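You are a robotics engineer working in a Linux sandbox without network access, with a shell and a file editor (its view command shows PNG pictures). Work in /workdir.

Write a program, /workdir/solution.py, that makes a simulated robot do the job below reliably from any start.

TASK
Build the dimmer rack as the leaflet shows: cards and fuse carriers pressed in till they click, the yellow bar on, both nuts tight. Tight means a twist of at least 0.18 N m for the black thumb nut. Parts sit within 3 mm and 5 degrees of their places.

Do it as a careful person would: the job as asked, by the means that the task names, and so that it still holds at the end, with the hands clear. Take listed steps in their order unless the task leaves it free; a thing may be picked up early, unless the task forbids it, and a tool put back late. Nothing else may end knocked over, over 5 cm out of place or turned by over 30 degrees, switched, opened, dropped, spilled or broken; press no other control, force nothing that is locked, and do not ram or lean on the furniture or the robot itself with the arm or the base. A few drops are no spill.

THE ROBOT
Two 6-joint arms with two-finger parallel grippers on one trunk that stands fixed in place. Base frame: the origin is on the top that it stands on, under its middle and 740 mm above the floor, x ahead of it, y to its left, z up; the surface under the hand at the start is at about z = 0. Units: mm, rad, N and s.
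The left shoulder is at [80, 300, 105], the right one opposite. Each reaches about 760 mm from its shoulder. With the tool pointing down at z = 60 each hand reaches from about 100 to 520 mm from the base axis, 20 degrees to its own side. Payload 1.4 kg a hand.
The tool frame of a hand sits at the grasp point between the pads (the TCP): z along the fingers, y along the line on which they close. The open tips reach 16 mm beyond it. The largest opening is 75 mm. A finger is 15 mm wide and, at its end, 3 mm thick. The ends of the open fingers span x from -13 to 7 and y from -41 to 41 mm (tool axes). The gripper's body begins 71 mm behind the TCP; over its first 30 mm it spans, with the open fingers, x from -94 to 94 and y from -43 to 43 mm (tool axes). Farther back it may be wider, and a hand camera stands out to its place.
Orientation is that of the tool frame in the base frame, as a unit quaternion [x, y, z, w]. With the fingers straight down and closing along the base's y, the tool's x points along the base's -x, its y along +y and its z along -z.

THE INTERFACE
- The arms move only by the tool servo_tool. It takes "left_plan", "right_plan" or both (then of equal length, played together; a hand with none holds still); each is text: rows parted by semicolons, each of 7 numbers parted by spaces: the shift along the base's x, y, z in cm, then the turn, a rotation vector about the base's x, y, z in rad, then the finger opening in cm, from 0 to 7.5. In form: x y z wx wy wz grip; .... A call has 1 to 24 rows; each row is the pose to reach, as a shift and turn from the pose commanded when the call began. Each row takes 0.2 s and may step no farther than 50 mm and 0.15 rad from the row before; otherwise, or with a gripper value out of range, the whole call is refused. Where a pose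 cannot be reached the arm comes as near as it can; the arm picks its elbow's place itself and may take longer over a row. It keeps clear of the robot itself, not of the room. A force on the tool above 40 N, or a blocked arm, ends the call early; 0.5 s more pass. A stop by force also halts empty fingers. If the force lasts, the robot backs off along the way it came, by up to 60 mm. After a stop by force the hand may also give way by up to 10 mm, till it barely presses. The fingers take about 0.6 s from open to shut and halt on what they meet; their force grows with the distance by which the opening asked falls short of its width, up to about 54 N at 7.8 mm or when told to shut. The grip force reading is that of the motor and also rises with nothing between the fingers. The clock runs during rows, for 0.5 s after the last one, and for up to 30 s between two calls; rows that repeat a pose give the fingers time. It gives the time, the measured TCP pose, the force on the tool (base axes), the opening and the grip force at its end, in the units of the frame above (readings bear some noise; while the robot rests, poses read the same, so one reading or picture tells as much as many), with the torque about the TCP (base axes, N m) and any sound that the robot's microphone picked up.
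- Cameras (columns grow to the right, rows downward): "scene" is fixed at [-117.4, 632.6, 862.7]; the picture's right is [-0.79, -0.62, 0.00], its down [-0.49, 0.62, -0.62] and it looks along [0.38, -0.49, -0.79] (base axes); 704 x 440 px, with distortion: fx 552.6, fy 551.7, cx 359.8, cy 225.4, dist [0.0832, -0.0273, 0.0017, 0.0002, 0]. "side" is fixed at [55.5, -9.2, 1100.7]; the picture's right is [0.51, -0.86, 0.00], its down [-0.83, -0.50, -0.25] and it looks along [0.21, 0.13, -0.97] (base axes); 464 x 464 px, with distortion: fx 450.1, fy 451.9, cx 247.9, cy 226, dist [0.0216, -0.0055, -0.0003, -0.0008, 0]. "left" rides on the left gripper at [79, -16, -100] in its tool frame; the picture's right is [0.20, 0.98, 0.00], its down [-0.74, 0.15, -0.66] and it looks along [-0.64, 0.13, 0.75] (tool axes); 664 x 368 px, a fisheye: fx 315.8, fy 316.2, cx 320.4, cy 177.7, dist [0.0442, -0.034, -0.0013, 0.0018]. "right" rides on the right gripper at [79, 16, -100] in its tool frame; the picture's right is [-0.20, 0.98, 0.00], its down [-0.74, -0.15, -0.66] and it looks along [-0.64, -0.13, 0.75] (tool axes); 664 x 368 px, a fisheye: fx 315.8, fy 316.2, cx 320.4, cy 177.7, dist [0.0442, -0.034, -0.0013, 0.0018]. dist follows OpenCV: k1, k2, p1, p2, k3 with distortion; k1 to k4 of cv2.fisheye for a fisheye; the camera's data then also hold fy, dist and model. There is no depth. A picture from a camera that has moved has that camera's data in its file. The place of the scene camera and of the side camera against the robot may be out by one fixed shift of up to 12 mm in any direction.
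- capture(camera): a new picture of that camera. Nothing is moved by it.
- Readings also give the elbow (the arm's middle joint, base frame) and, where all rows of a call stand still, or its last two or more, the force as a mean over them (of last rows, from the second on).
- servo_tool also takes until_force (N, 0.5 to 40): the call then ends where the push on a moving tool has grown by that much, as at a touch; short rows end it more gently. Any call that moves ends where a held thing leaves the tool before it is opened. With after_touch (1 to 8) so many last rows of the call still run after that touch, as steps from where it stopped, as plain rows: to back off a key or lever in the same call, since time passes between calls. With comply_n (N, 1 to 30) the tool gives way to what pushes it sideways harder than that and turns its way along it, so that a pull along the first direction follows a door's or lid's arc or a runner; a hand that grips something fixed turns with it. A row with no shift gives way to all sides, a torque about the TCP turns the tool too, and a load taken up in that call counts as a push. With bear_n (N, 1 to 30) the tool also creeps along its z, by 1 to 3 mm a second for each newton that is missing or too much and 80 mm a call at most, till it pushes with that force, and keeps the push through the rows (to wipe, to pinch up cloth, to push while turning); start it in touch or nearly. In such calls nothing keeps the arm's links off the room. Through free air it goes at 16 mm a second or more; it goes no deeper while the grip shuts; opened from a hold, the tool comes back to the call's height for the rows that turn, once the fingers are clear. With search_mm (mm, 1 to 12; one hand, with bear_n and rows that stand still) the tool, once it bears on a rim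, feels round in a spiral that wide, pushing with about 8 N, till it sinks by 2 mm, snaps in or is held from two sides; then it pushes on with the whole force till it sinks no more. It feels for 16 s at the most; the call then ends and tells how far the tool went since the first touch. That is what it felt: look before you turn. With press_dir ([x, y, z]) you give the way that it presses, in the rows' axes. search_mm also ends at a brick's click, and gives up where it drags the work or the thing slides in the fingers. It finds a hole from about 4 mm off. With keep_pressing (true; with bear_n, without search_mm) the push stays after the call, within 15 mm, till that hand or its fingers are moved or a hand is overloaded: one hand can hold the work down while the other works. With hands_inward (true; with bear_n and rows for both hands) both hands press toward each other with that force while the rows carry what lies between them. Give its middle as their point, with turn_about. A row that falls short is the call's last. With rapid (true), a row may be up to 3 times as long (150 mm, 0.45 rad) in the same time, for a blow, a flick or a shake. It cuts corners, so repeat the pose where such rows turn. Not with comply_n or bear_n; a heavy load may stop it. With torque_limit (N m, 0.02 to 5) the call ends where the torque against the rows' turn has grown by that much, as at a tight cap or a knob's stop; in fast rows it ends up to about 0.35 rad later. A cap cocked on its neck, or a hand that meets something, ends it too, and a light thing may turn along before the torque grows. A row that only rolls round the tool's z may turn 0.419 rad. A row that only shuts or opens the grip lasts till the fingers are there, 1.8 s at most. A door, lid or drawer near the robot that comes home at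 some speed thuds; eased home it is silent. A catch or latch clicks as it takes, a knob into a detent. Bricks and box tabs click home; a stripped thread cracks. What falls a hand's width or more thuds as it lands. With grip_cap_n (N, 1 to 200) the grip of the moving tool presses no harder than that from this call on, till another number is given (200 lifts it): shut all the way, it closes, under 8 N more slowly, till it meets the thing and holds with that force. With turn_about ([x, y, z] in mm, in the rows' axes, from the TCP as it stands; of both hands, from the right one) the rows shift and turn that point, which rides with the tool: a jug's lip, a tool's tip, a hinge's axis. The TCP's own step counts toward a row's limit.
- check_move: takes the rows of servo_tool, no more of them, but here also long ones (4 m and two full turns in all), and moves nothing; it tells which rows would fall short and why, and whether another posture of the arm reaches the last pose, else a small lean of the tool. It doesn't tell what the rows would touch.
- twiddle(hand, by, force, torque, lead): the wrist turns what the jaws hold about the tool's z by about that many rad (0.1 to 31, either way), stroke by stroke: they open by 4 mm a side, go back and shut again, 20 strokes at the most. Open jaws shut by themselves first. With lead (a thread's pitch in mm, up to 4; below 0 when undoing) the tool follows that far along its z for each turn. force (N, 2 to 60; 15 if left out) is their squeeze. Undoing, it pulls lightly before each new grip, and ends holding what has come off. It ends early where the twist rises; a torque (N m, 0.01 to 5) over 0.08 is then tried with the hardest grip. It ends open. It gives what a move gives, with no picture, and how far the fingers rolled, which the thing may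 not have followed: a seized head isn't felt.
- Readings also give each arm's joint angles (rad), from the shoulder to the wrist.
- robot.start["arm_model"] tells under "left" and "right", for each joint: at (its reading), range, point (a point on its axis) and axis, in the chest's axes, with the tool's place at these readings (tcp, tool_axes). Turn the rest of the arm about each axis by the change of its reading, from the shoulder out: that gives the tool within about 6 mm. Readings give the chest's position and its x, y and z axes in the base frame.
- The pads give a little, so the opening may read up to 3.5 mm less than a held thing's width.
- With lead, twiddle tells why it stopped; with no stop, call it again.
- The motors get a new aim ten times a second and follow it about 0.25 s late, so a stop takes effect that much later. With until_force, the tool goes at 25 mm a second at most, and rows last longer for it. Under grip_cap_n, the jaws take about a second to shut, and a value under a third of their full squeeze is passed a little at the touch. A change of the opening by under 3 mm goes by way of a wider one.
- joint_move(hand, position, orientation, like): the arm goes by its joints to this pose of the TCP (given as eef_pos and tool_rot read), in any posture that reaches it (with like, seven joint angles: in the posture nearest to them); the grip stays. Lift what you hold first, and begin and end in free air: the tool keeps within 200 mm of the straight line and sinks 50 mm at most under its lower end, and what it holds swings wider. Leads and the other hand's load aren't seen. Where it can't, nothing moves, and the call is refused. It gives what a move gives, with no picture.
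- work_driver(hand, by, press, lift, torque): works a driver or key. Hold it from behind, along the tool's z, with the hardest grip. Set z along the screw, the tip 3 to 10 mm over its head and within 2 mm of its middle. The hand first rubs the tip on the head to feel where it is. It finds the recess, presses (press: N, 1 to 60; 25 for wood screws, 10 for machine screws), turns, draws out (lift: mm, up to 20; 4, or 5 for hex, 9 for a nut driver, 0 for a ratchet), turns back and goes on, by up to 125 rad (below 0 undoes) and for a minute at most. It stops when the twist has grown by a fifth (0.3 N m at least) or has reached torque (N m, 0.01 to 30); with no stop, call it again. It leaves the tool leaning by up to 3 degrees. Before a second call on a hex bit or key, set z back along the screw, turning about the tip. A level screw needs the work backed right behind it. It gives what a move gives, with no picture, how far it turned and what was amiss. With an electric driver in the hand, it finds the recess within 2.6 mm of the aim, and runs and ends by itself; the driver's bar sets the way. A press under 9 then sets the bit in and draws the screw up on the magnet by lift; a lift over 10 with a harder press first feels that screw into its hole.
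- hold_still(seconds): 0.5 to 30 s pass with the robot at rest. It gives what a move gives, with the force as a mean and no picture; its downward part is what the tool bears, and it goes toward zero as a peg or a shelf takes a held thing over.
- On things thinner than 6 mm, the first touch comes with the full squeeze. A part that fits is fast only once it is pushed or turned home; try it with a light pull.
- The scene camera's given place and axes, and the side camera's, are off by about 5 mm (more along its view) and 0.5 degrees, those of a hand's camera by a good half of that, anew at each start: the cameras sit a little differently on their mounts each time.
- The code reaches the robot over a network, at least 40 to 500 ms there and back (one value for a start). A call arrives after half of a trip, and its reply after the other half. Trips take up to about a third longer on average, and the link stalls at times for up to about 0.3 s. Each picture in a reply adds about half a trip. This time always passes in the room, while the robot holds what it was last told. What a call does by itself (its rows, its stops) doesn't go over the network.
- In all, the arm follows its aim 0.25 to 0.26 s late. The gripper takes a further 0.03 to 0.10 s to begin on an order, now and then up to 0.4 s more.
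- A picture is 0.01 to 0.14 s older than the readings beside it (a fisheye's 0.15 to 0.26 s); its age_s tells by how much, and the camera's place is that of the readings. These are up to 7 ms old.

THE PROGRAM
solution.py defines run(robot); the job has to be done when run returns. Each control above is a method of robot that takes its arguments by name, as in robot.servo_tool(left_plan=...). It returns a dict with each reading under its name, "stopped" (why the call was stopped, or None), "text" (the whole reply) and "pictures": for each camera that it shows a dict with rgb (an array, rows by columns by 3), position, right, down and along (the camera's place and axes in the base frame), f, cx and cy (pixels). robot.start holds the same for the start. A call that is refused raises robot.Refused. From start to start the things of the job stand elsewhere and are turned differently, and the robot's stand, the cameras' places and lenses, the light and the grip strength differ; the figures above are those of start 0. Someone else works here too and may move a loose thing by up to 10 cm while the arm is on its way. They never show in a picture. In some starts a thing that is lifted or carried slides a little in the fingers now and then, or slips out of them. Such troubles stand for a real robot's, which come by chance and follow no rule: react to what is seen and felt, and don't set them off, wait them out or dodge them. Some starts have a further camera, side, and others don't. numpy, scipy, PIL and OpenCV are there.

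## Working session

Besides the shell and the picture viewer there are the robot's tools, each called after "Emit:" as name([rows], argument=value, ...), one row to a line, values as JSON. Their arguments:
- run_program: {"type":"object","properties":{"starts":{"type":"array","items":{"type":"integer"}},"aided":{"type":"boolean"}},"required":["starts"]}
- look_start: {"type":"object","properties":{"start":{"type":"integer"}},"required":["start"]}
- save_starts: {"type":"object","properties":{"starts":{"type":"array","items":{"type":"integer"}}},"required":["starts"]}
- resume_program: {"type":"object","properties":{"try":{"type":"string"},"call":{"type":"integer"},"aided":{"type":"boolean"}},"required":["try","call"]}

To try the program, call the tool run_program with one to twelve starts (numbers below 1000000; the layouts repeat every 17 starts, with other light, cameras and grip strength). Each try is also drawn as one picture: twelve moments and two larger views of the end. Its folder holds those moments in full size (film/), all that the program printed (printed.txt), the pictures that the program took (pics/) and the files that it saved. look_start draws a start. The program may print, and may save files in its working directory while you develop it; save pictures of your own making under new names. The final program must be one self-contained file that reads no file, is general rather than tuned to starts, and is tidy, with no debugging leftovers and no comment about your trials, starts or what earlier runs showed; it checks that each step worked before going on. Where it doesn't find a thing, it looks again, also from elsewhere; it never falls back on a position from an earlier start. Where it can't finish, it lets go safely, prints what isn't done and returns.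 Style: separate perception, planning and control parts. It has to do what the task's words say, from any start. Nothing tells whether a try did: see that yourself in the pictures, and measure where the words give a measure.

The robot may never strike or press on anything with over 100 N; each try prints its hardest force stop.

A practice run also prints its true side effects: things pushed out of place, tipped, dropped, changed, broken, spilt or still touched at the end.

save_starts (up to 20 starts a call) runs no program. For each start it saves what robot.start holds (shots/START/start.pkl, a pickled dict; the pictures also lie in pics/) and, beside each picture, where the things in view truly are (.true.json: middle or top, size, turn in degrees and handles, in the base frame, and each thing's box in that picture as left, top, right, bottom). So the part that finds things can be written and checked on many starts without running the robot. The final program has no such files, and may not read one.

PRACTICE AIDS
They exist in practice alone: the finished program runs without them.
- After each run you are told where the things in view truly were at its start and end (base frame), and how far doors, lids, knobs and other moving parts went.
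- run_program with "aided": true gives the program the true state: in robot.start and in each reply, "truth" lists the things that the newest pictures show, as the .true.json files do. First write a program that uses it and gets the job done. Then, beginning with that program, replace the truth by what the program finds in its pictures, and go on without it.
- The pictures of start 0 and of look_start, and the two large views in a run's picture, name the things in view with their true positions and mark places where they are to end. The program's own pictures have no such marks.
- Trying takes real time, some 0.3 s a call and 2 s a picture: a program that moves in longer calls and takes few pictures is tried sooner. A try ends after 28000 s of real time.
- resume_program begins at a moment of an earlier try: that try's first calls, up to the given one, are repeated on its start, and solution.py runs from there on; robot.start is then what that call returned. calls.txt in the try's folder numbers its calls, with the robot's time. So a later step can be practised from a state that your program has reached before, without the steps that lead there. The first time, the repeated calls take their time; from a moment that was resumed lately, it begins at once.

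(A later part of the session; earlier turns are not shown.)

```bash
cd /workdir; cat src/g_control.py src/i_handle.py src/k_job.py
```

```text
# =====================================================================================
# Control: rows for the arms, in true poses
# =====================================================================================

ROW_MM, ROW_RAD, ROWS_A_CALL, EMPTY_GAP = 44.0, 0.13, 24, 0.6
STIFFNESS = np.array([80.0, 80.0, 80.0, 10.0, 10.0, 10.0])
STICTION = np.radians([0.25, 0.4, 0.45, -0.45, 0.45, 0.45])


class Trouble(Exception):
    """A step has not worked. If things may not be as they are thought to be, it tells around which point."""

    def __init__(self, text, near=None):
        super().__init__(text)
        self.near = near


class Arm:
    """One arm: its last readings, what it was told last, and what it holds."""

    def __init__(self, robot, hand, model, arms):
        self.robot, self.hand, self.model, self.arms = robot, hand, model, arms
        self.opening, self.offsets, self.clicks = FULL_OPENING, [np.zeros(3)], 0
        self.load = self.hold = self.held_by = None
        self.take(robot.start)
        self.aim = self.read

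    def take(self, reply):
        R = Rotation.from_quat(reply[self.hand + "_tool_rot"]).as_matrix()
        self.raw, self.gap = pose(R, reply[self.hand + "_eef_pos"]), reply[self.hand + "_finger_gap"]
        self.force = np.array(reply.get(self.hand + "_mean force", reply[self.hand + "_force"]))
        self.torque = np.array(reply[self.hand + "_ft_torque"])

    @property
    def read(self):
        return moved(self.raw, -np.mean(self.offsets[-4:], axis=0))

    @property
    def q(self):
        return inverse(self.hand, self.read)[0]

    @property
    def tool(self):
        return self.model.tool(self.q)

    @property
    def aimed_q(self):
        return inverse(self.hand, self.aim)[0]

    @property
    def aimed_tool(self):
        return self.model.tool(self.aimed_q)

    def picture(self):
        """Takes a picture; the camera's place in it is a finer reading of the hand than the usual one."""
        picture = self.robot.capture(camera=self.hand)["pictures"][self.hand]
        axes = Rotation.from_matrix(np.array([picture[key] for key in ("right", "down", "along")]).T).as_matrix()
        read = pose(axes, picture["position"]) @ inv(MOUNT[self.hand])
        offset = self.raw[:3, 3] - read[:3, 3]
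        if np.linalg.norm(offset) < 4:
            self.offsets.append(offset)
        self.raw = moved(read, np.mean(self.offsets[-4:], axis=0))
        return picture

    def send(self, rows, **options):
        """Plays rows of joint readings. Tells whether the arm was stopped or held up."""
        for first in range(0, len(rows), ROWS_A_CALL):
            poses = forward(self.hand, np.array(rows[first:first + ROWS_A_CALL]))
            numbers = np.c_[(poses[:, :3, 3] - self.aim[:3, 3]) / 10, rotvec(poses[:, :3, :3] @ self.aim[:3, :3].T),
                            np.full(len(poses), self.opening / 10)]
            plan = ";".join(" ".join("%.4f" % value for value in row) for row in numbers)
            try:
                reply = self.robot.servo_tool(**{self.hand + "_plan": plan}, **options)
            except self.robot.Refused as refusal:
                raise Trouble("the %s arm refused to move: %s" % (self.hand, refusal))
            for arm in self.arms.values():
                arm.take(reply)
            self.clicks += any(sound in str(reply.get("heard")) for sound in ("snap", "click"))
            short = any("out of reach" in key for key in reply) and np.linalg.norm(self.force) < 5
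            self.aim = self.read if reply["stopped"] or short else poses[-1]
            if self.load and self.gap < EMPTY_GAP:
                part, self.load = self.load, None
                part.T = self.tool @ self.hold
                raise Trouble("the %s has slipped out" % part.kind, self.tool[:3, 3])
            if (reply["stopped"] or any("leant on something" in key for key in reply)
                    or short and gap_between(self.read, poses[-1])[0] > 8):
                return True
        return False

    def follow(self, path, pace=1.0, rest=1, **options):
        """Goes through joint readings, easing in and out; pace is a share of the highest usual speed."""
        path = np.concatenate([joint_line(a, b, 0.01) for a, b in zip(np.r_[[self.aimed_q], path], path)])
        poses = forward(self.hand, path)
        distance, angle = gap_between(poses[:-1], poses[1:])
        way = np.r_[0, np.cumsum(np.maximum(distance / ROW_MM, angle / ROW_RAD) / pace + 1e-9)]
        count = int(way[-1]) + 2
        steps = np.minimum(np.minimum(np.arange(count), np.arange(count)[::-1]) + 1, 2.0)
        marks = np.r_[np.cumsum(steps) / steps.sum(), np.ones(rest)] * way[-1]
        return self.send(np.stack([np.interp(marks, way, q) for q in path.T], 1), **options)

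    def joints(self, poses):
        q, margin = self.model.joints(poses)
        if np.min(margin) < -0.02:
            raise Trouble("the %s hand can't reach that far" % self.hand)
        return np.clip(q, JOINT_LOW + 0.004, JOINT_HIGH - 0.004)

    def line(self, T, speed=100.0, **options):
        """Takes the tool straight to a true pose, at so many mm a second."""
        return self.follow(self.joints(blend(self.aimed_tool, T, np.linspace(0, 1, 9)[1:])),
                           0.2 * speed / ROW_MM, **options)

    def settle(self, T, tolerance=1.0, tries=3):
        """Makes up for the joints' friction till the tool rests at a true pose, or touches something."""
        for _ in range(tries):
            distance, angle = gap_between(self.tool, T)
            log('         settle', self.tool[:3, 3] - T[:3, 3])  # DEV
            if distance < tolerance and angle < 0.012 * tolerance or np.linalg.norm(self.force) > 3.5:
                break
            self.aim = self.read
            self.line(T, 40.0)

    def centre(self, T):
        """Goes to a true pose nearby and shakes the joints' friction off, so that they rest where they are told to."""
        q, start = self.joints(T), self.aimed_q
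        steps = int(np.abs(q - start).max() / 0.02) + 1
        rows = np.r_[np.linspace(start, q, steps + 1)[1:], q + np.outer(1.7 * (-0.8) ** np.arange(8), STICTION), [q]]
        self.send(np.clip(rows, JOINT_LOW + 0.004, JOINT_HIGH - 0.004))
        log('         centre', self.tool[:3, 3] - T[:3, 3], np.degrees(rotvec(self.tool[:3, :3] @ T[:3, :3].T)))  # DEV
        if np.linalg.norm(self.force) < 3.5:
            self.aim = blend(self.aim, self.read, 0.7)

    def stir(self, tool, depth, radius, rock):
        """Sinks to some depth below a true pose in small circles, rocking about the upright by so much a mm."""
        rows = np.arange(ROWS_A_CALL)
        height = np.interp(rows, [0, 3, 12, 23], [3, 0, -0.7 * depth, -depth])
        reach = np.interp(rows, [0, 3, 16, 19, 23], [1.5, 2, radius, radius, 0.5])
        turns = axis_turn(2, rock * reach * np.sin(0.65 * rows + 1))
        shifts = np.c_[reach * np.cos(rows * math.pi / 3), reach * np.sin(rows * math.pi / 3), height]
        return self.send(self.joints(pose(turns @ tool[:3, :3], tool[:3, 3] + shifts)))

    def push(self, force):
        """Bears straight down on what the fingertips touch, by straining each joint just as much as that takes."""
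        points, axes, tool = arm_chain(self.hand, self.q)
        pivots = np.r_[[ARM_BASE[self.hand]], points, points[3:]]
        give = (np.cross(apply(tool, PAD_Z * EZ) - pivots, -force / 1000 * EZ) * axes).sum(axis=1) / STIFFNESS
        q = np.clip(self.q + give, JOINT_LOW + 0.004, JOINT_HIGH - 0.004)
        return self.follow([q], 0.2, rest=3)

    def grip(self, opening, **options):
        self.opening = float(np.clip(opening, 0, FULL_OPENING))
        return self.send([self.aimed_q] * 2, **options)


# =====================================================================================
# The job, part 2: handling the parts
# =====================================================================================


DRAG_FORCE = 5.0


def squared(kind, hold, grip):
    """A part's pose in the hand once the pads have centred and aligned it."""
    line = hold[:3, :3] @ unit(grip[:3, 1] * (1, 1, 0) if kind in ROUND else np.round(grip[:3, 1]))
    middle = apply(hold, apply(grip, PAD_Z * EZ))
    return shift(*middle * (1, 0, 1)) @ pose(rot(np.cross(line, EY))) @ shift(*-middle) @ hold


def gap_suits(gap, width, extra=0.0):
    return max(width - 4.5, EMPTY_GAP) < gap < width + 2.5 + extra


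class Handler(Looker):
    """Picks parts up, passes them from hand to hand, lays them down and drags them."""

    def route_for(self, part, place, aside=False):
        """The best route for a part to a place, or only aside; None if there is none. If need be, a lying part is
        taken up with little room, and a held one is let go a little above the bench."""
        scene, arm, grips = self.scene, self.scene.holder(part), GRIPS[part.kind].shunning(part.bad_grips)
        obstacles, routes, picks = scene.things([part]), [], None
        if arm:
            grips = grips.plus(inv(arm.hold), *arm.held_by)
            starts = {hand: np.full(len(grips.T), np.inf) for hand in HANDS}
            starts[arm.hand][-1] = 0.0
        for leeway, drop in ((None, 0), (None, 3), (None, 10)) if arm else ((ROOMY, 0), (CRAMPED, 0)):
            if leeway:
                picks = Picks(scene.models, part, obstacles, leeway)
                starts = {hand: picks.costs[hand] + (leeway is CRAMPED) for hand in HANDS}
            route = plan_route(scene.models, grips, starts, place, obstacles, self.rng, aside, drop)
            if route:
                route.part, route.place, route.picks = part, place, picks
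                routes.append(route)
                if route.cost < DEAD_END:
                    break
        return min(routes, key=lambda route: route.cost, default=None)

    def recheck(self, arm, part):
        """Makes sure with a hand's camera that a part and its neighbours are about where they are thought to be."""
        scene, planned, view = self.scene, self.scene.middle_of(part), self.scene.look(arm.hand)
        mm, rad, limit = (3.0, 0.04, 10.0) if scene.holder(part) else (1.0, 0.02, 6.0)
        if not scene.locate(part, [view], mm, rad) or np.linalg.norm(scene.middle_of(part) - planned) > limit:
            raise Trouble("the %s isn't where it was" % part.kind, planned)
        for other in [] if scene.holder(part) else scene.strays(view, planned):
            if other is not part and not scene.locate(other, [view], 3.0, 0.1):
                raise Trouble("the %s isn't where it was" % other.kind, scene.middle_of(other))

    def approach(self, arm, part, G, opening, back):
        """Brings the open fingers round a part that lies about or that the other hand holds.
        Tells whether they have got there."""
        try:
            self.travel_to(arm, self.scene.pose_of(part) @ G @ backed(back), opening)
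        except Trouble:
            part.bad_grips.append(G)
            raise
        self.recheck(arm, part)
        tool = self.scene.pose_of(part) @ G
        arm.line(tool @ backed(REACH + 6), 80.0, until_force=12)
        arm.settle(tool @ backed(REACH + 6), 1.5)
        if arm.line(tool, 25.0, until_force=12):
            return False
        arm.settle(tool, 1.0)
        return gap_between(arm.tool, tool)[0] < 5

    def take(self, arm, part, tool, grips, grip, leeway=ROOMY):
        scene, width, giver = self.scene, grips.width[grip], self.scene.holder(part)
        G = inv(scene.pose_of(part)) @ tool
        arrived = self.approach(arm, part, G, width + leeway.play, leeway.back)
        hold = squared(part.kind, inv(arm.tool) @ scene.pose_of(part), G)
        if arrived:
            arm.grip(0.0)
        log('      gripped', part.kind, 'width', width, 'gap', arm.gap, 'off', six(inv(scene.pose_of(part) @ G) @ arm.tool) * [1, 1, 1, 57, 57, 57])  # DEV
        if not arrived or not gap_suits(arm.gap, width, 15 * gap_between(inv(hold), G)[1]):
            part.bad_grips.append(G)
            arm.grip(max(width + leeway.play, arm.gap + 8 * arrived))
            arm.line(arm.tool @ backed(leeway.back), 60.0)
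            raise Trouble("the fingers didn't get the %s" % part.kind, scene.middle_of(part))
        if giver:
            giver.load = None
        arm.load, arm.hold, arm.held_by = part, hold, (width, grips.fits[grip])
        part.stuck = part.clicked = False
        if giver:
            self.draw_back(giver, ROOMY)
        else:
            arm.line(moved(arm.aimed_tool, leeway.rise * EZ), 50.0)
        self.check_hold(arm)

    def pick(self, route):
        self.take(self.arms[route.hand], route.part, route.picks.tool_for(route.hand, route.grip),
                  route.grips, route.grip, route.picks.leeway)

    def check_hold(self, arm, views=None, slide=1.5, twist=0.05):
        """Measures how the part sits between the pads."""
        part = arm.load
        if not gap_suits(arm.gap, arm.held_by[0]):
            arm.held_by = (round(arm.gap), False)
        part.information = hold_information(arm.hold, slide, twist)
        if not (self.scene.locate(part, views or [self.scene.look(arm.hand)], 0.2, 0.003)
                or self.scene.locate(part, self.look_round([part], 2), slide, twist)):
            raise Trouble("the %s doesn't sit in the hand as it did" % part.kind, self.scene.middle_of(part))

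    def draw_back(self, arm, leeway):
        arm.grip(arm.held_by[0] + leeway.play)
        arm.line(arm.aimed_tool @ backed(leeway.back), 60.0)

    def let_go(self, arm, leeway):
        part = arm.load
        part.T, arm.load = self.scene.pose_of(part), None
        self.draw_back(arm, leeway)

    def carry(self, arm, tool, look=lambda: None):
        """Takes a held part to where it is with the tool at a pose, and makes sure that it hasn't slid far."""
        hold = arm.hold
        self.travel_to(arm, tool)
        self.check_hold(arm, look(), 3.0, 0.1)
        distance, angle = gap_between(inv(hold), inv(arm.hold))
        if distance > 5 or angle > 0.12:
            raise Trouble("the %s has slid in the fingers" % arm.load.kind)

    def pass_over(self, route):
        giver, taker = self.arms[route.hand], self.arms[other_hand(route.hand)]
        G = route.grips.T[route.grip] @ inv(route.tool) @ route.take_tool
        self.carry(giver, route.tool)
        self.take(taker, route.part, self.scene.pose_of(route.part) @ G, route.grips, route.take)

    def lay(self, route):
        arm, part = self.arms[route.hand], route.part
        T = route.tool @ arm.hold
        (self.travel_to if part.unsure else self.carry)(arm, moved(route.tool, LIFT * EZ))
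        arm.line(moved(T, 6 * EZ) @ inv(arm.hold), 60.0, until_force=8)
        arm.settle(moved(T, 6 * EZ) @ inv(arm.hold), 1.5)
        arm.line(moved(T, -0.5 * EZ) @ inv(arm.hold), 15.0, until_force=8)
        self.let_go(arm, ROOMY)
        part.set_aside = True
        if not self.scene.locate(part, [self.scene.look(arm.hand)], 2.0, 0.05):
            raise Trouble("the %s hasn't stayed where it was laid" % part.kind, self.scene.middle_of(part))

    def touch(self, arm, part, tool):
        """Sets the shut fingertips on a part."""
        before = self.scene.middle_of(part)
        self.travel_to(arm, moved(tool, TOUCH_RISE * EZ), 0.0)
        self.recheck(arm, part)
        tool = moved(tool, self.scene.middle_of(part) - before)
        arm.line(moved(tool, 5 * EZ), 40.0, until_force=10)
        arm.settle(moved(tool, 5 * EZ))
        arm.line(moved(tool, -2 * EZ), 15.0)

    def drag(self, part, hand, tool, slide):
        """Slides a part along the bench under the fingertips."""
        arm = self.arms[hand]
        part.drags += 1
        self.touch(arm, part, tool)
        arm.push(DRAG_FORCE)
        start = arm.tool[:3, 3]
        arm.line(moved(arm.aimed_tool, slide), 20.0)
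        log('      dragged', arm.tool[:3, 3] - start, slide, 'F', arm.force, true_near(arm))  # DEV
        arm.push(0.0)
        part.T = moved(part.T, (arm.tool[:3, 3] - start) * (1, 1, 0))
        arm.line(moved(arm.aimed_tool, TOUCH_RISE * EZ), 40.0)
        self.review(self.scene.middle_of(part))


# =====================================================================================
# The job, part 4: what comes next
# =====================================================================================


class Job(Fitter):
    def unfinished(self, places):
        return [place for place in places if not any(part.place is place and part.fast for part in self.scene.parts)]

    def held(self):
        return [arm.load for arm in self.arms.values() if arm.load]

    def blockers(self, place):
        """The lying parts that another one would meet on its way into a place."""
        way = apply(moved(place.T, np.outer(np.linspace(0, place.leeway.rise, 4), EZ)), OUTLINES[place.kind])
        return [part for part in self.scene.lying() if part.body.distance(apply(inv(part.T), way), 5.0).min() < 1]

    def route_aside(self, part):
        return self.route_for(part, next(place for place in self.unfinished(PLACES) if place.kind == part.kind), True)

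    def best_route(self, parts, places):
        """The cheapest route of any of the parts to the first of the free places that has a good one."""
        routes = []
        for place in places:
            if not self.blockers(place):
                routes += filter(None, [self.route_for(part, place) for part in parts if part.kind == place.kind])
            if any(route.cost < DEAD_END for route in routes):
                break
        return min(routes, key=lambda route: route.cost, default=None)

    def follow(self, route):
        """Does the first step of a route."""
        if not route:
            raise Trouble("there is no way on for a part")
        log('  route', route.part.kind, self.scene.middle_of(route.part), 'held' if route.picks is None else 'pick' + ' cramped' * (route.picks.leeway.play < 16), route.hand, route.action, route.place.name, 'cost %.1f' % route.cost, describe(route.grips, route.grip), route.action == 'pass' and describe(route.grips, route.take), route.tool[:3, 3])  # DEV
        (self.pick if route.picks else {"pass": self.pass_over, "lay": self.lay, "fit": self.fit}[route.action])(route)

    def make_room(self, wanted, places):
        """Takes up a part that is in the way, or drags one that can't be taken up. Tells whether there was any."""
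        scene = self.scene
        hindrances = sum([scene.lying_on(part) for part in wanted] + [self.blockers(place) for place in places], [])
        spots = np.array([scene.middle_of(part) for part in wanted] + [place.T[:3, 3] for place in places])
        away = {part: part.body.distance(apply(inv(part.T), spots), 80.0).min() for part in scene.lying()}
        neighbours = [part for part in sorted(away, key=away.get) if away[part] < 80 and not part.set_aside]
        for part in dict.fromkeys(hindrances + wanted + neighbours):
            if not scene.lying_on(part):
                route = self.route_aside(part)
                if route and (part in hindrances or part not in wanted):
                    self.follow(route)
                    return True
                drag = not route and part.drags < 3 and plan_drag(scene.models, part, scene.things([part]))
                if drag:
                    log('  drag', part.kind, scene.middle_of(part), drag[0], drag[1][:3, 2], drag[2])  # DEV
                    self.drag(part, *drag)
                    return True
        return False

    def fetch(self, places):
        """Takes up a part for one of these places, or does what has to be done before that."""
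        scene, kinds = self.scene, [place.kind for place in places]
        wanted = [part for part in scene.lying() if part.kind in kinds]
        route = self.best_route([part for part in wanted if not scene.lying_on(part)], places)
        missing = [kind for kind in kinds if scene.missing()[kind]]
        if route and route.cost < DEAD_END:
            self.follow(route)
        elif missing:
            self.search(missing[0])
        elif not self.make_room(wanted, places):
            route = self.best_route(wanted, places)
            if not route:
                raise Trouble("no %s can be taken up" % kinds[0], self.scene.middle_of(wanted[0]))
            self.follow(route)

    def advance(self, places):
        """Does the next thing that brings a part nearer to one of these places."""
        held = self.held()
        for part in [] if held else self.scene.lying():
            part.place = next((place for place in places
                               if place.kind == part.kind and place.holds(part.T) and not part.stuck), None)
        started = [part for part in self.scene.parts if part.place in places]
        if held:
            self.follow(not held[0].unsure and self.best_route(held, places) or self.route_aside(held[0]))
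        elif started:
            (self.screw if started[0].kind == "nut" else self.press_home)(started[0])
        else:
            self.fetch(places)

    def attempt(self, action, *arguments):
        """Does something. If that goes wrong, or its sums don't work out, it looks at what has happened.
        Tells whether it has worked."""
        try:
            action(*arguments)
            return True
        except (Trouble, ValueError, IndexError) as trouble:
            log('TROUBLE', trouble, '' if isinstance(trouble, Trouble) else traceback.format_exc())  # DEV
            self.scene.unseen = []
            if getattr(trouble, "near", None) is not None and action != self.review:
                self.attempt(self.review, trouble.near)
            return False

    def finish(self, step):
        """Works at the places of one step till they are done, or till too much has gone wrong. Tells which."""
        turns, troubles = 20 * len(step), 8 + 4 * len(step)
        while self.unfinished(step) and turns and troubles:
            checkpoint(self, self.unfinished(step)[0])  # DEV
            turns, troubles = turns - 1, troubles - (not self.attempt(self.advance, self.unfinished(step)))
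        return not self.unfinished(step)

    def wind_up(self):
        """Lays aside whatever is still held, draws the arms back and tells how far the job has got."""
        for _ in range(6):
            if self.held():
                self.attempt(lambda: self.follow(self.route_aside(self.held()[0])))
        for arm in self.arms.values():
            any(self.attempt(self.park, arm) for _ in range(3))
        undone = [place.name for place in self.unfinished(PLACES)]
        print("Not done: " + ", ".join(undone) if undone else "The rack is built.")

    def build(self):
        if any(self.attempt(self.survey) for _ in range(2)):
            for kind in KIT:
                if self.scene.missing()[kind]:
                    self.attempt(self.search, kind)
            for step in STEPS:
                if not self.finish(step):
                    break
        self.wind_up()


def run(robot):
    Job(robot).build()
```

```bash
cd /workdir; cat src/f_plan2.py
```

```text
# =====================================================================================
# Planning, part 2: grips, and ways to change the grip on the way to a part's place
# =====================================================================================

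BACK_OFF, FINGER_PLAY, LIFT, NUT_WIDTH, STROKE_STEP = 45.0, 16.0, 40.0, 26.0, 0.1
HANDOVER_COST, LAY_COST, DEAD_END = 1.5, 2.0, 10.0
SKEWS, TOUCH_RISE = (0.0, 0.2, -0.2, 0.4, -0.4), 25.0

# The room that a hand takes at a part: how far it rises with it, and how far it opens and draws back without it.
Leeway = collections.namedtuple("Leeway", "rise play back")
ROOMY, CRAMPED = Leeway(LIFT, FINGER_PLAY, BACK_OFF), Leeway(22.0, 11.0, 26.0)


def fan(low, high, step=10):
    return np.radians(np.arange(low, high + 1, step))


def backed(distances):
    return pose(p=np.multiply.outer(distances, -EZ))


WAY_IN = backed((-3, 0, 8, 16, 30))


def grip_sites(kind):
    """Where the fingers may close: middle, line of closing, width, way in, angles off that way,
    how far the tips pass the middle, cost, and whether the part can be fitted in this grip."""
    if kind == "fuse carrier":
        return [((0, 0, 31), EY, 16.0, -EZ, fan(0, 180, 7.5), (2, 4.5, 7), 0.0, True),
                ((0, 0, 12), EY, 7.0, -EZ, fan(60, 180, 15), (3, 5), 0.8, False)]
    if kind == "nut":
        return [((0, 0, 10), EY, NUT_WIDTH, -EZ, fan(0, 15, 7.5), (4, 6), 0.0, True),
                ((0, 0, 10), EY, NUT_WIDTH, -EZ, fan(30, 180, 15), (3, 5.5), 0.2, False)]
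    if kind == "bar":
        return ([((0, y, 5), EX, 14.0, -EZ, fan(-50, 50), (0, 2.5), abs(y) / 40, True) for y in (-30, -15, 0, 15, 30)]
                + [((0, y, 5), EZ, 10.0, EX, fan(-180, 150, 30), (3,), 1.0, False) for y in (-30, 30)])
    sites = [(HANDLE + x * EX, EY, 2 * HANDLE_HALF[1], -EZ, fan(-90, 90), (2, 4, 6, 9), abs(x) / 40, True)
             for x in (-8, 0, 8)]
    sites.append((HANDLE, EX, 2 * HANDLE_HALF[0], -EZ, fan(-90, 90), (3, 6, 9), 0.6, True))
    sites.append((HANDLE + 7 * EZ, EX, 2 * HANDLE_HALF[0], -EZ, np.r_[fan(-130, -90), fan(90, 130)], (3, 6), 1.0, False))
    for side in (1, -1):
        sites += [((x, 7 * side, 79), EZ, 2.0, -side * EY, fan(-45, 45, 15), (1, 3.5), 0.6, False)
                  for x in (-42, -26, 45)]
        sites += [((43 * side, 0, z), EY, 2.0, -side * EX, fan(-60, 60, 15), (4, 10), 0.7, False)
                  for z in (20, 40, 60)]
    return sites + [((x, 0, 15), EY, 2.0, EZ, fan(-45, 45, 15), (5,), 0.9, False) for x in (24, 40)]


class Grips:
    """Grips on a kind of part: the tool's pose in the part's axes, width, cost, and fitness for the last step."""

    def __init__(self, kind, T, width, cost, fits):
        self.kind, self.T, self.width, self.cost, self.fits = kind, T, width, cost, fits
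        turns = {"bar": 2, "fuse carrier": 24, "nut": 24}.get(kind, 1)
        self.symmetry = spin(EZ, np.arange(turns) * 2 * math.pi / turns)

    @classmethod
    def of(cls, kind):
        """All grips in which the gripper can come in without touching the part."""
        rows = []
        for middle, line, width, way, angles, depths, cost, fits in grip_sites(kind):
            for angle in angles:
                z = rot(line * angle) @ way
                rows += [(pose(frame(z, side * line), middle + (depth - REACH) * z), width,
                          cost + 0.06 * (max(depths) - depth), fits and abs(angle) < 1.2)
                         for depth in depths for side in (1, -1)]
        grips = cls(kind, *(np.array(column) for column in zip(*rows)))
        grips.cost += 0.8 * ~grips.clear(2.5, pose(p=[(4, 0, 3), (-4, 0, 3), (0, 0, 5)]))
        return grips.some(grips.clear(2.5, pose(p=[(0, 0, 3), (2, 0, 1), (-2, 0, 1)])) & grips.clear(FINGER_PLAY, WAY_IN))

    def some(self, which):
        return Grips(self.kind, self.T[which], self.width[which], self.cost[which], self.fits[which])

    def clear(self, play, offsets):
        """In which grips the fingers miss the part when they are so much wider than it and at some offsets."""
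        free = np.ones(len(self.T), bool)
        for width in np.unique(self.width):
            balls, tools = gripper_balls(None, width + play), self.T[self.width == width] @ offsets[:, None]
            room = SHAPES[self.kind].distance(apply(tools, balls[:, :3])) - balls[:, 3]
            free[self.width == width] = room.min(axis=(0, 2)) > 0.5
        return free

    def askew(self, angle):
        """These grips with the fingers coming in askew, so that the part lines up with them only as they close."""
        turn = shift(z=PAD_Z) @ spin(EX, angle) @ shift(z=-PAD_Z - 6 * abs(angle))
        grips = Grips(self.kind, self.T @ turn, self.width, self.cost + 4 * abs(angle), self.fits)
        grips.cost[~grips.clear(CRAMPED.play, WAY_IN) | ((self.width + 10) * abs(angle) > 11.5)] = np.inf
        return grips

    def shunning(self, bad):
        """These grips, at a higher cost for those that are like one of the given ones."""
        cost = self.cost
        for T in bad:
            distance, angle = gap_between(self.symmetry[:, None] @ self.T, T)
            cost = cost + 1.5 * (distance / 15 + angle / 0.4 < 1).any(axis=0)
        return Grips(self.kind, self.T, self.width, cost, self.fits)

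    def plus(self, T, width, fits):
        """These grips and, last, one that a hand has now."""
        return Grips(self.kind, np.r_[self.T, [T]], np.r_[self.width, width], np.r_[self.cost, 0], np.r_[self.fits, fits])


GRIPS = {kind: Grips.of(kind) for kind in SHAPES}
OUTLINES = {kind: np.r_[skins[0].points[::2], SHAPES[kind].edge[::3]] for kind, skins in SKINS.items()}


def load_balls(kind, hold):
    return np.c_[apply(hold, OUTLINES[kind]), np.zeros(len(OUTLINES[kind]))]


def strain(margin):
    """The cost of working near a joint's end."""
    return np.where(margin > 0.025, 1.5 * np.exp(-np.maximum(margin, 0) / 0.12), np.inf)


def squeeze(room):
    """The cost of working near an obstacle."""
    return np.where(room > 0.8, 2.0 * np.exp(-np.maximum(room, 0) / 3.0), np.inf)


class Choices:
    """The grips that an arm can have on a part at some poses, coming in along the fingers or from above with it.
    For each, the cheapest first: number of the grip and of the pose, the tool's pose, and the cost."""

    def __init__(self, model, grips, poses, costs, obstacles, place_costs=0.0, leeway=ROOMY):
        usable, (rise, play, back) = np.flatnonzero(np.isfinite(costs)), leeway
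        tools = poses[:, None, None] @ grips.symmetry[:: 1 if len(poses) == 1 else 3][:, None] @ grips.T[usable]
        place, _, grip = (index.ravel() for index in np.indices(tools.shape[:3]))
        tools, grip = tools.reshape(-1, 4, 4), usable[grip]
        balls = gripper_balls(None, 10.0)[::5]
        aloft = (tools[:, 2, :3] @ balls[:, :3].T + tools[:, 2, 3:] - balls[:, 3]).min(axis=1) > 0
        tools, grip, place = tools[aloft], grip[aloft], place[aloft]
        ways = np.concatenate([tools @ backed(np.linspace(0, back, 4))[:, None],
                               [moved(tools, rise * share * EZ) for share in (0, 0.12, 0.5, 1)]])
        cost = (costs[grip] + np.broadcast_to(place_costs, len(poses))[place]
                + strain(model.joints(ways[[0, 3, -1]])[1].min(axis=0)))
        order = np.lexsort((cost, place))
        rank = np.arange(len(order)) - np.searchsorted(place[order], place[order])
        order = order[(rank < 1200 / len(poses)) & np.isfinite(cost[order])]
        for width in np.unique(grips.width[grip[order]]):
            some = order[grips.width[grip[order]] == width]
            room = np.full(len(some), 15.0)
            for way, gap, extra in zip(ways, width + np.repeat([play, -1.0], 4), (0, 0, back / 25, back / 12, 0, 0, 0, 2)):
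                live, balls = room > 0.8, gripper_balls(model.hand, gap)
                room[live] = np.minimum(room[live], arm_clearance(
                    model, model.joints(way[some[live]])[0], balls, obstacles, 15.0) - extra)
            cost[some] += squeeze(room)
        order = order[np.isfinite(cost[order])]
        order = order[np.argsort(cost[order])]
        self.grip, self.tool, self.cost = grip[order], tools[order], cost[order]
        self.by_grip, self.by_place = np.full(len(costs), np.inf), np.full(len(poses), np.inf)
        np.minimum.at(self.by_grip, self.grip, self.cost)
        np.minimum.at(self.by_place, place[order], self.cost)

    def tool_for(self, grip):
        return self.tool[np.argmax(self.grip == grip)]


@functools.cache
def skewed_grips(kind, angle):
    return GRIPS[kind].askew(angle)


class Picks:
    """The ways in which the hands can take a lying part up, with the usual room around it or with less."""

    def __init__(self, models, part, obstacles, leeway):
        x, y, z = min(apply(part.T, part.body.corners), key=lambda corner: corner[2])
        in_rack = abs(x - SLOT_X) < 52 and abs(y) < 80
        self.leeway = leeway._replace(rise=max(leeway.rise, (RACK_TOP + 8 - z) * in_rack))
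        variants = [GRIPS[part.kind]] if leeway is ROOMY else [skewed_grips(part.kind, angle) for angle in SKEWS]
        variants = [grips.shunning(part.bad_grips) for grips in variants]
        self.choices = {hand: [Choices(model, grips, part.T[None], grips.cost, obstacles, 0.0, self.leeway)
                               for grips in variants] for hand, model in models.items()}
        self.costs = {hand: np.min([choices.by_grip for choices in self.choices[hand]], axis=0) for hand in HANDS}

    def tool_for(self, hand, grip):
        return min(self.choices[hand], key=lambda choices: choices.by_grip[grip]).tool_for(grip)


def cheapest(costs, count):
    """The numbers of a spread of the lowest costs."""
    order = np.argsort(costs)[:min(np.isfinite(costs).sum(), 5 * count)]
    return order[np.unique((np.linspace(0, 1, count) ** 1.5 * (len(order) - 1)).astype(int))] if len(order) else order


# How far back and how much wider than the part the taker's fingers are, then the giver's.
HANDOVER_STAGES = ([(0, -1.0, 0, -1.0)] + [(back, FINGER_PLAY, 0, -1.0) for back in (0, 20, BACK_OFF)]
                   + [(0, -1.0, back, FINGER_PLAY) for back in (0, 20, BACK_OFF)])


def crossing_grips(grips, taker, give_costs, take_costs):
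    """Pairs of grips that two hands can have at once: cost, both grips, and the taker's pose from the giver's."""
    symmetry, pairs = grips.symmetry[::3] if grips.kind in ROUND else grips.symmetry, []
    for give in cheapest(give_costs, 30):
        takes = cheapest(take_costs, 24)
        relative = (inv(grips.T[give]) @ symmetry[:, None] @ grips.T[takes]).reshape(-1, 4, 4)
        takes, room = np.tile(takes, len(symmetry)), np.full(len(relative), 25.0)
        for width in np.unique(grips.width[takes]):
            for back, play, away, given in HANDOVER_STAGES:
                some, balls = (grips.width[takes] == width) & (room > 3), gripper_balls(taker, width + play)
                things = gripper_things(backed(away), grips.width[give] + given) + [(CAMERA_ARM, backed(away))]
                room[some] = np.minimum(room[some], ball_clearance(
                    apply(relative[some] @ backed(back), balls[:, :3]), balls[:, 3], things, 25.0))
        costs = give_costs[give] + take_costs[takes] + squeeze(room / 4)
        pairs += [(cost, give, take, X) for cost, take, X in zip(costs, takes, relative) if np.isfinite(cost)]
    return sorted(pairs, key=lambda pair: pair[0])


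def find_handover(models, giver, grips, give_costs, take_costs, obstacles, rng):
    """Where one hand passes a part to the other: cost, both grips and both tool poses. None if nowhere."""
    taker, options = other_hand(giver), []
    tools = models[giver].tool(rng.uniform(JOINT_LOW + 0.25, JOINT_HIGH - 0.25, (25000, 6)) * (0.7, 1, 1, 1, 0.85, 1))
    middle = (models[giver].base[:3, 3] + models[taker].base[:3, 3]) / 2 + (290, 0, 255)
    tools = tools[(abs(tools[:, :3, 3] - middle) < (120, 190, 75)).all(axis=1)]
    ends = backed((0, BACK_OFF))[:, None]
    own = strain(models[giver].joints(tools @ ends)[1].min(axis=0))
    for cost, give, take, X in crossing_grips(grips, taker, give_costs, take_costs)[:120]:
        total = cost + own + strain(models[taker].joints(tools @ X @ ends)[1].min(axis=0))
        options += [(total[k], give, take, tools[k], tools[k] @ X) for k in np.argsort(total)[:5]
                    if np.isfinite(total[k])]
    for option in sorted(options, key=lambda option: option[0])[:150]:
        _, give, take, give_tool, take_tool = option
        give_q, take_q = (models[hand].joints(T @ ends[:, 0])[0] for hand, T in ((giver, give_tool), (taker, take_tool)))
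        balls = np.r_[gripper_balls(giver, 20.0), load_balls(grips.kind, inv(grips.T[give]))]
        links = models[giver].things(give_q[0], 0.0)[4:]
        if (arm_clearance(models[giver], give_q, balls, obstacles + models[taker].things(take_q[0], 0.0)[4:]).min() > 25
                and arm_clearance(models[taker], take_q, gripper_balls(taker, 40.0), obstacles + links).min() > 25):
            return option
    return None


RESTING_TURNS = {"power card": (89,), "control card": (81.4,), "triac card": (87,),
                 "fuse carrier": (90,), "nut": (0,), "bar": (0,)}


def resting_poses(kind, obstacles, rng, drop):
    """Poses in which a part can be laid down, with room around it and wholly on the board or on the mat.
    If it may drop by some mm, they are that much higher, and less level."""
    body, count = SHAPES[kind], 1500
    turns = rot(rng.normal(0, 0.04 * drop, (count, 3))) @ axis_turn(2, rng.uniform(0, 2 * math.pi, count)) @ axis_turn(
        0, np.radians(rng.choice(RESTING_TURNS[kind], count)))
    poses = pose(turns, rng.uniform((-260, -480, 0), (130, 480, 0), (count, 3))) @ shift(*-body.middle)
    points = apply(poses, OUTLINES[kind][::3]) * (1, 1, 0)
    level = np.ptp(np.c_[above_floor(points * (1.05, 1.02, 0)), above_floor(points * (0.95, 0.98, 0))], axis=1) == 0
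    roomy = ball_clearance(points + 22 * EZ, np.zeros(points.shape[1]), obstacles, 14.0) > 12
    return moved(poses, np.outer(drop - above_floor(apply(poses, body.corners)).min(axis=1), EZ))[level & roomy][:120]


class Route:
    """How a part gets on: the hand and grip that it starts with, and what that hand does with it next
    ("fit", "lay" or "pass") at which tool pose. For a pass, the other hand's grip and tool pose.
    For a part that still lies, the ways to take it up."""

    def __init__(self, cost, hand, grips, grip, action, tool, take=None, take_tool=None):
        self.cost, self.hand, self.grips, self.grip = cost, hand, grips, grip
        self.action, self.tool, self.take, self.take_tool = action, tool, take, take_tool
        self.part = self.place = self.picks = None


def plan_route(models, grips, starts, place, obstacles, rng, aside, drop):
    """The cheapest route from grips that the hands can start with (their costs) to a part's place, or only aside
    to where it can be taken up later. None if there is no route."""
    def direct(action, ends, extra):
        totals = {hand: starts[hand] + ends[hand].by_grip + extra for hand in HANDS}
        return [Route(total.min(), hand, grips, total.argmin(), action, ends[hand].tool_for(total.argmin()))
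                for hand, total in totals.items() if np.isfinite(total.min())]

    def passed(ends, extra):
        found = {hand: find_handover(models, hand, grips, starts[hand], ends[other_hand(hand)].by_grip, obstacles, rng)
                 for hand in HANDS if np.isfinite(starts[hand].min() + ends[other_hand(hand)].by_grip.min())}
        return [Route(f[0] + extra, hand, grips, f[1], "pass", f[3], f[2], f[4]) for hand, f in found.items() if f]

    def good(bound):
        return any(route.cost < bound for route in routes)

    if not any(np.isfinite(costs.min()) for costs in starts.values()):
        return None
    fit_costs = np.where(grips.fits, grips.cost + 1.2 * np.arccos(-grips.T[:, 2, 2].clip(-1, 1)) ** 4, np.inf)
    fits = {hand: Choices(models[hand], grips, place.T[None], fit_costs, obstacles, 0.0, place.leeway) for hand in HANDS}
    routes = [] if aside else direct("fit", fits, 0.0)
    if not aside and not good(HANDOVER_COST + 1.2):
        routes += passed(fits, HANDOVER_COST)
    stations = [] if good(LAY_COST + 2.5) else resting_poses(grips.kind, obstacles, rng, drop)
    if len(stations):
        worth = np.full(len(stations), DEAD_END)
        for hand in HANDS:
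            onward = np.minimum(fits[hand].by_grip, grips.cost + HANDOVER_COST + fits[other_hand(hand)].by_grip.min() + 1)
            worth = np.minimum(worth, Choices(models[hand], grips, stations, onward, obstacles).by_place)
        for costs in ({h: np.where(np.isfinite(starts[h]), 0, np.inf) for h in HANDS}, dict.fromkeys(HANDS, grips.cost)):
            lays = {hand: Choices(models[hand], grips, stations, costs[hand], obstacles, worth) for hand in HANDS}
            routes += direct("lay", lays, LAY_COST + drop / 4)
            if good(DEAD_END):
                break
        else:
            routes += passed(lays, LAY_COST + HANDOVER_COST)
    return min(routes, key=lambda route: route.cost, default=None)


def plan_touch(models, part, slides, slide_costs, obstacles):
    """The best way to set a hand's shut fingertips on top of a part and to make one of some slides with it:
    the hand, its tool's pose and the slide. None if there is no way."""
    above = apply(part.T, part.body.middle) + 200 * EZ
    top = above - cast([(part.body, part.T)], above, -EZ[None])[0][0] * EZ
    leans = np.r_[[(0, 0, 0)], np.concatenate([lean * axis_turn(2, fan(0, 315, 45)) @ EX for lean in fan(12, 48, 12)])]
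    turns = (rot(leans)[:, None] @ axis_turn(2, fan(0, 340, 20)) @ frame(-EZ, EY)).reshape(-1, 3, 3)
    tools, options = pose(turns, top) @ backed(REACH), []
    for hand, model in models.items():
        balls = gripper_balls(hand, 0.0)
        shank = balls[balls[:, 2] < 0]
        free = tools[(model.joints(tools)[1] > 0.025)
                     & (ball_clearance(apply(tools, shank[:, :3]), shank[:, 3], [(part.body, part.T)], 5.0) > 2)]
        for slide, slide_cost in zip(slides, slide_costs):
            cost = slide_cost + 8 * (1 + free[:, 2, 2])
            for offset in (0 * slide, TOUCH_RISE * EZ, slide / 2, slide, slide + TOUCH_RISE * EZ):
                live = np.isfinite(cost)
                q, margin = model.joints(moved(free[live], offset))
                cost[live] += 0.3 * (strain(margin) + squeeze(arm_clearance(model, q, balls, obstacles, 15.0)))
            options += [(cost[k], hand, free[k], slide) for k in cheapest(cost, 1)]
    return min(options, key=lambda option: option[0])[1:] if options else None


def plan_drag(models, part, obstacles):
    """A touch that slides a lying part to where it can be picked up."""
    grips, points = GRIPS[part.kind], apply(part.T, OUTLINES[part.kind]) + 4 * EZ
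    slides = np.concatenate([far * axis_turn(2, fan(0, 340, 20)) @ EX for far in (30, 55, 80)])
    swept = (points + np.multiply.outer(slides, (0.3, 0.65, 1.0, 1.2)).swapaxes(1, 2)[:, :, None]).reshape(len(slides), -1, 3)
    slides = slides[ball_clearance(swept, np.zeros(swept.shape[1]), obstacles, 5.0) > 1]
    costs = np.array([min(Choices(model, grips, moved(part.T, slide)[None], grips.cost, obstacles).by_place[0]
                          for model in models.values()) + np.linalg.norm(slide) / 200 for slide in slides])
    best = cheapest(costs, 8)
    return plan_touch(models, part, slides[best], costs[best], obstacles)


def plan_strokes(models, place, obstacles):
    """The longest turn, clockwise from above, that a hand can give a nut on its stud:
    the hand and its tool's poses along that turn, for the nut screwed home."""
    turns, heights, options = spin(EZ, -np.arange(0, 3 * math.pi, STROKE_STEP)), (0.0, place.rest + 6), []
    for hand, model in models.items():
        for lean in fan(-15, 15, 3.75):
            z = rot(lean * EY) @ -EZ
            tools = place.T @ turns @ pose(frame(z, EY), 10 * EZ + (4.5 - REACH) * z)
            q, margin = model.joints(np.array([moved(tools, height * EZ) for height in heights]))
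            free = margin.min(axis=0) > 0.05
            free[free] = arm_clearance(model, q[0, free], gripper_balls(hand, NUT_WIDTH + FINGER_PLAY), obstacles) > 2
            runs = ndimage.label(free)[0]
            for run in range(1, runs.max() + 1):
                rows = np.flatnonzero(runs == run)
                rows = rows[max(len(rows) - 32, 0) // 2:][:32]
                worth = len(rows) - 6 * abs(lean) - 2 * strain(margin[:, rows]).mean()
                options.append((worth, hand, tools[rows]))
    if not options or max(option[0] for option in options) < 5:
        raise Trouble("no hand can turn %s" % place.name)
    return max(options, key=lambda option: option[0])[1:]
```

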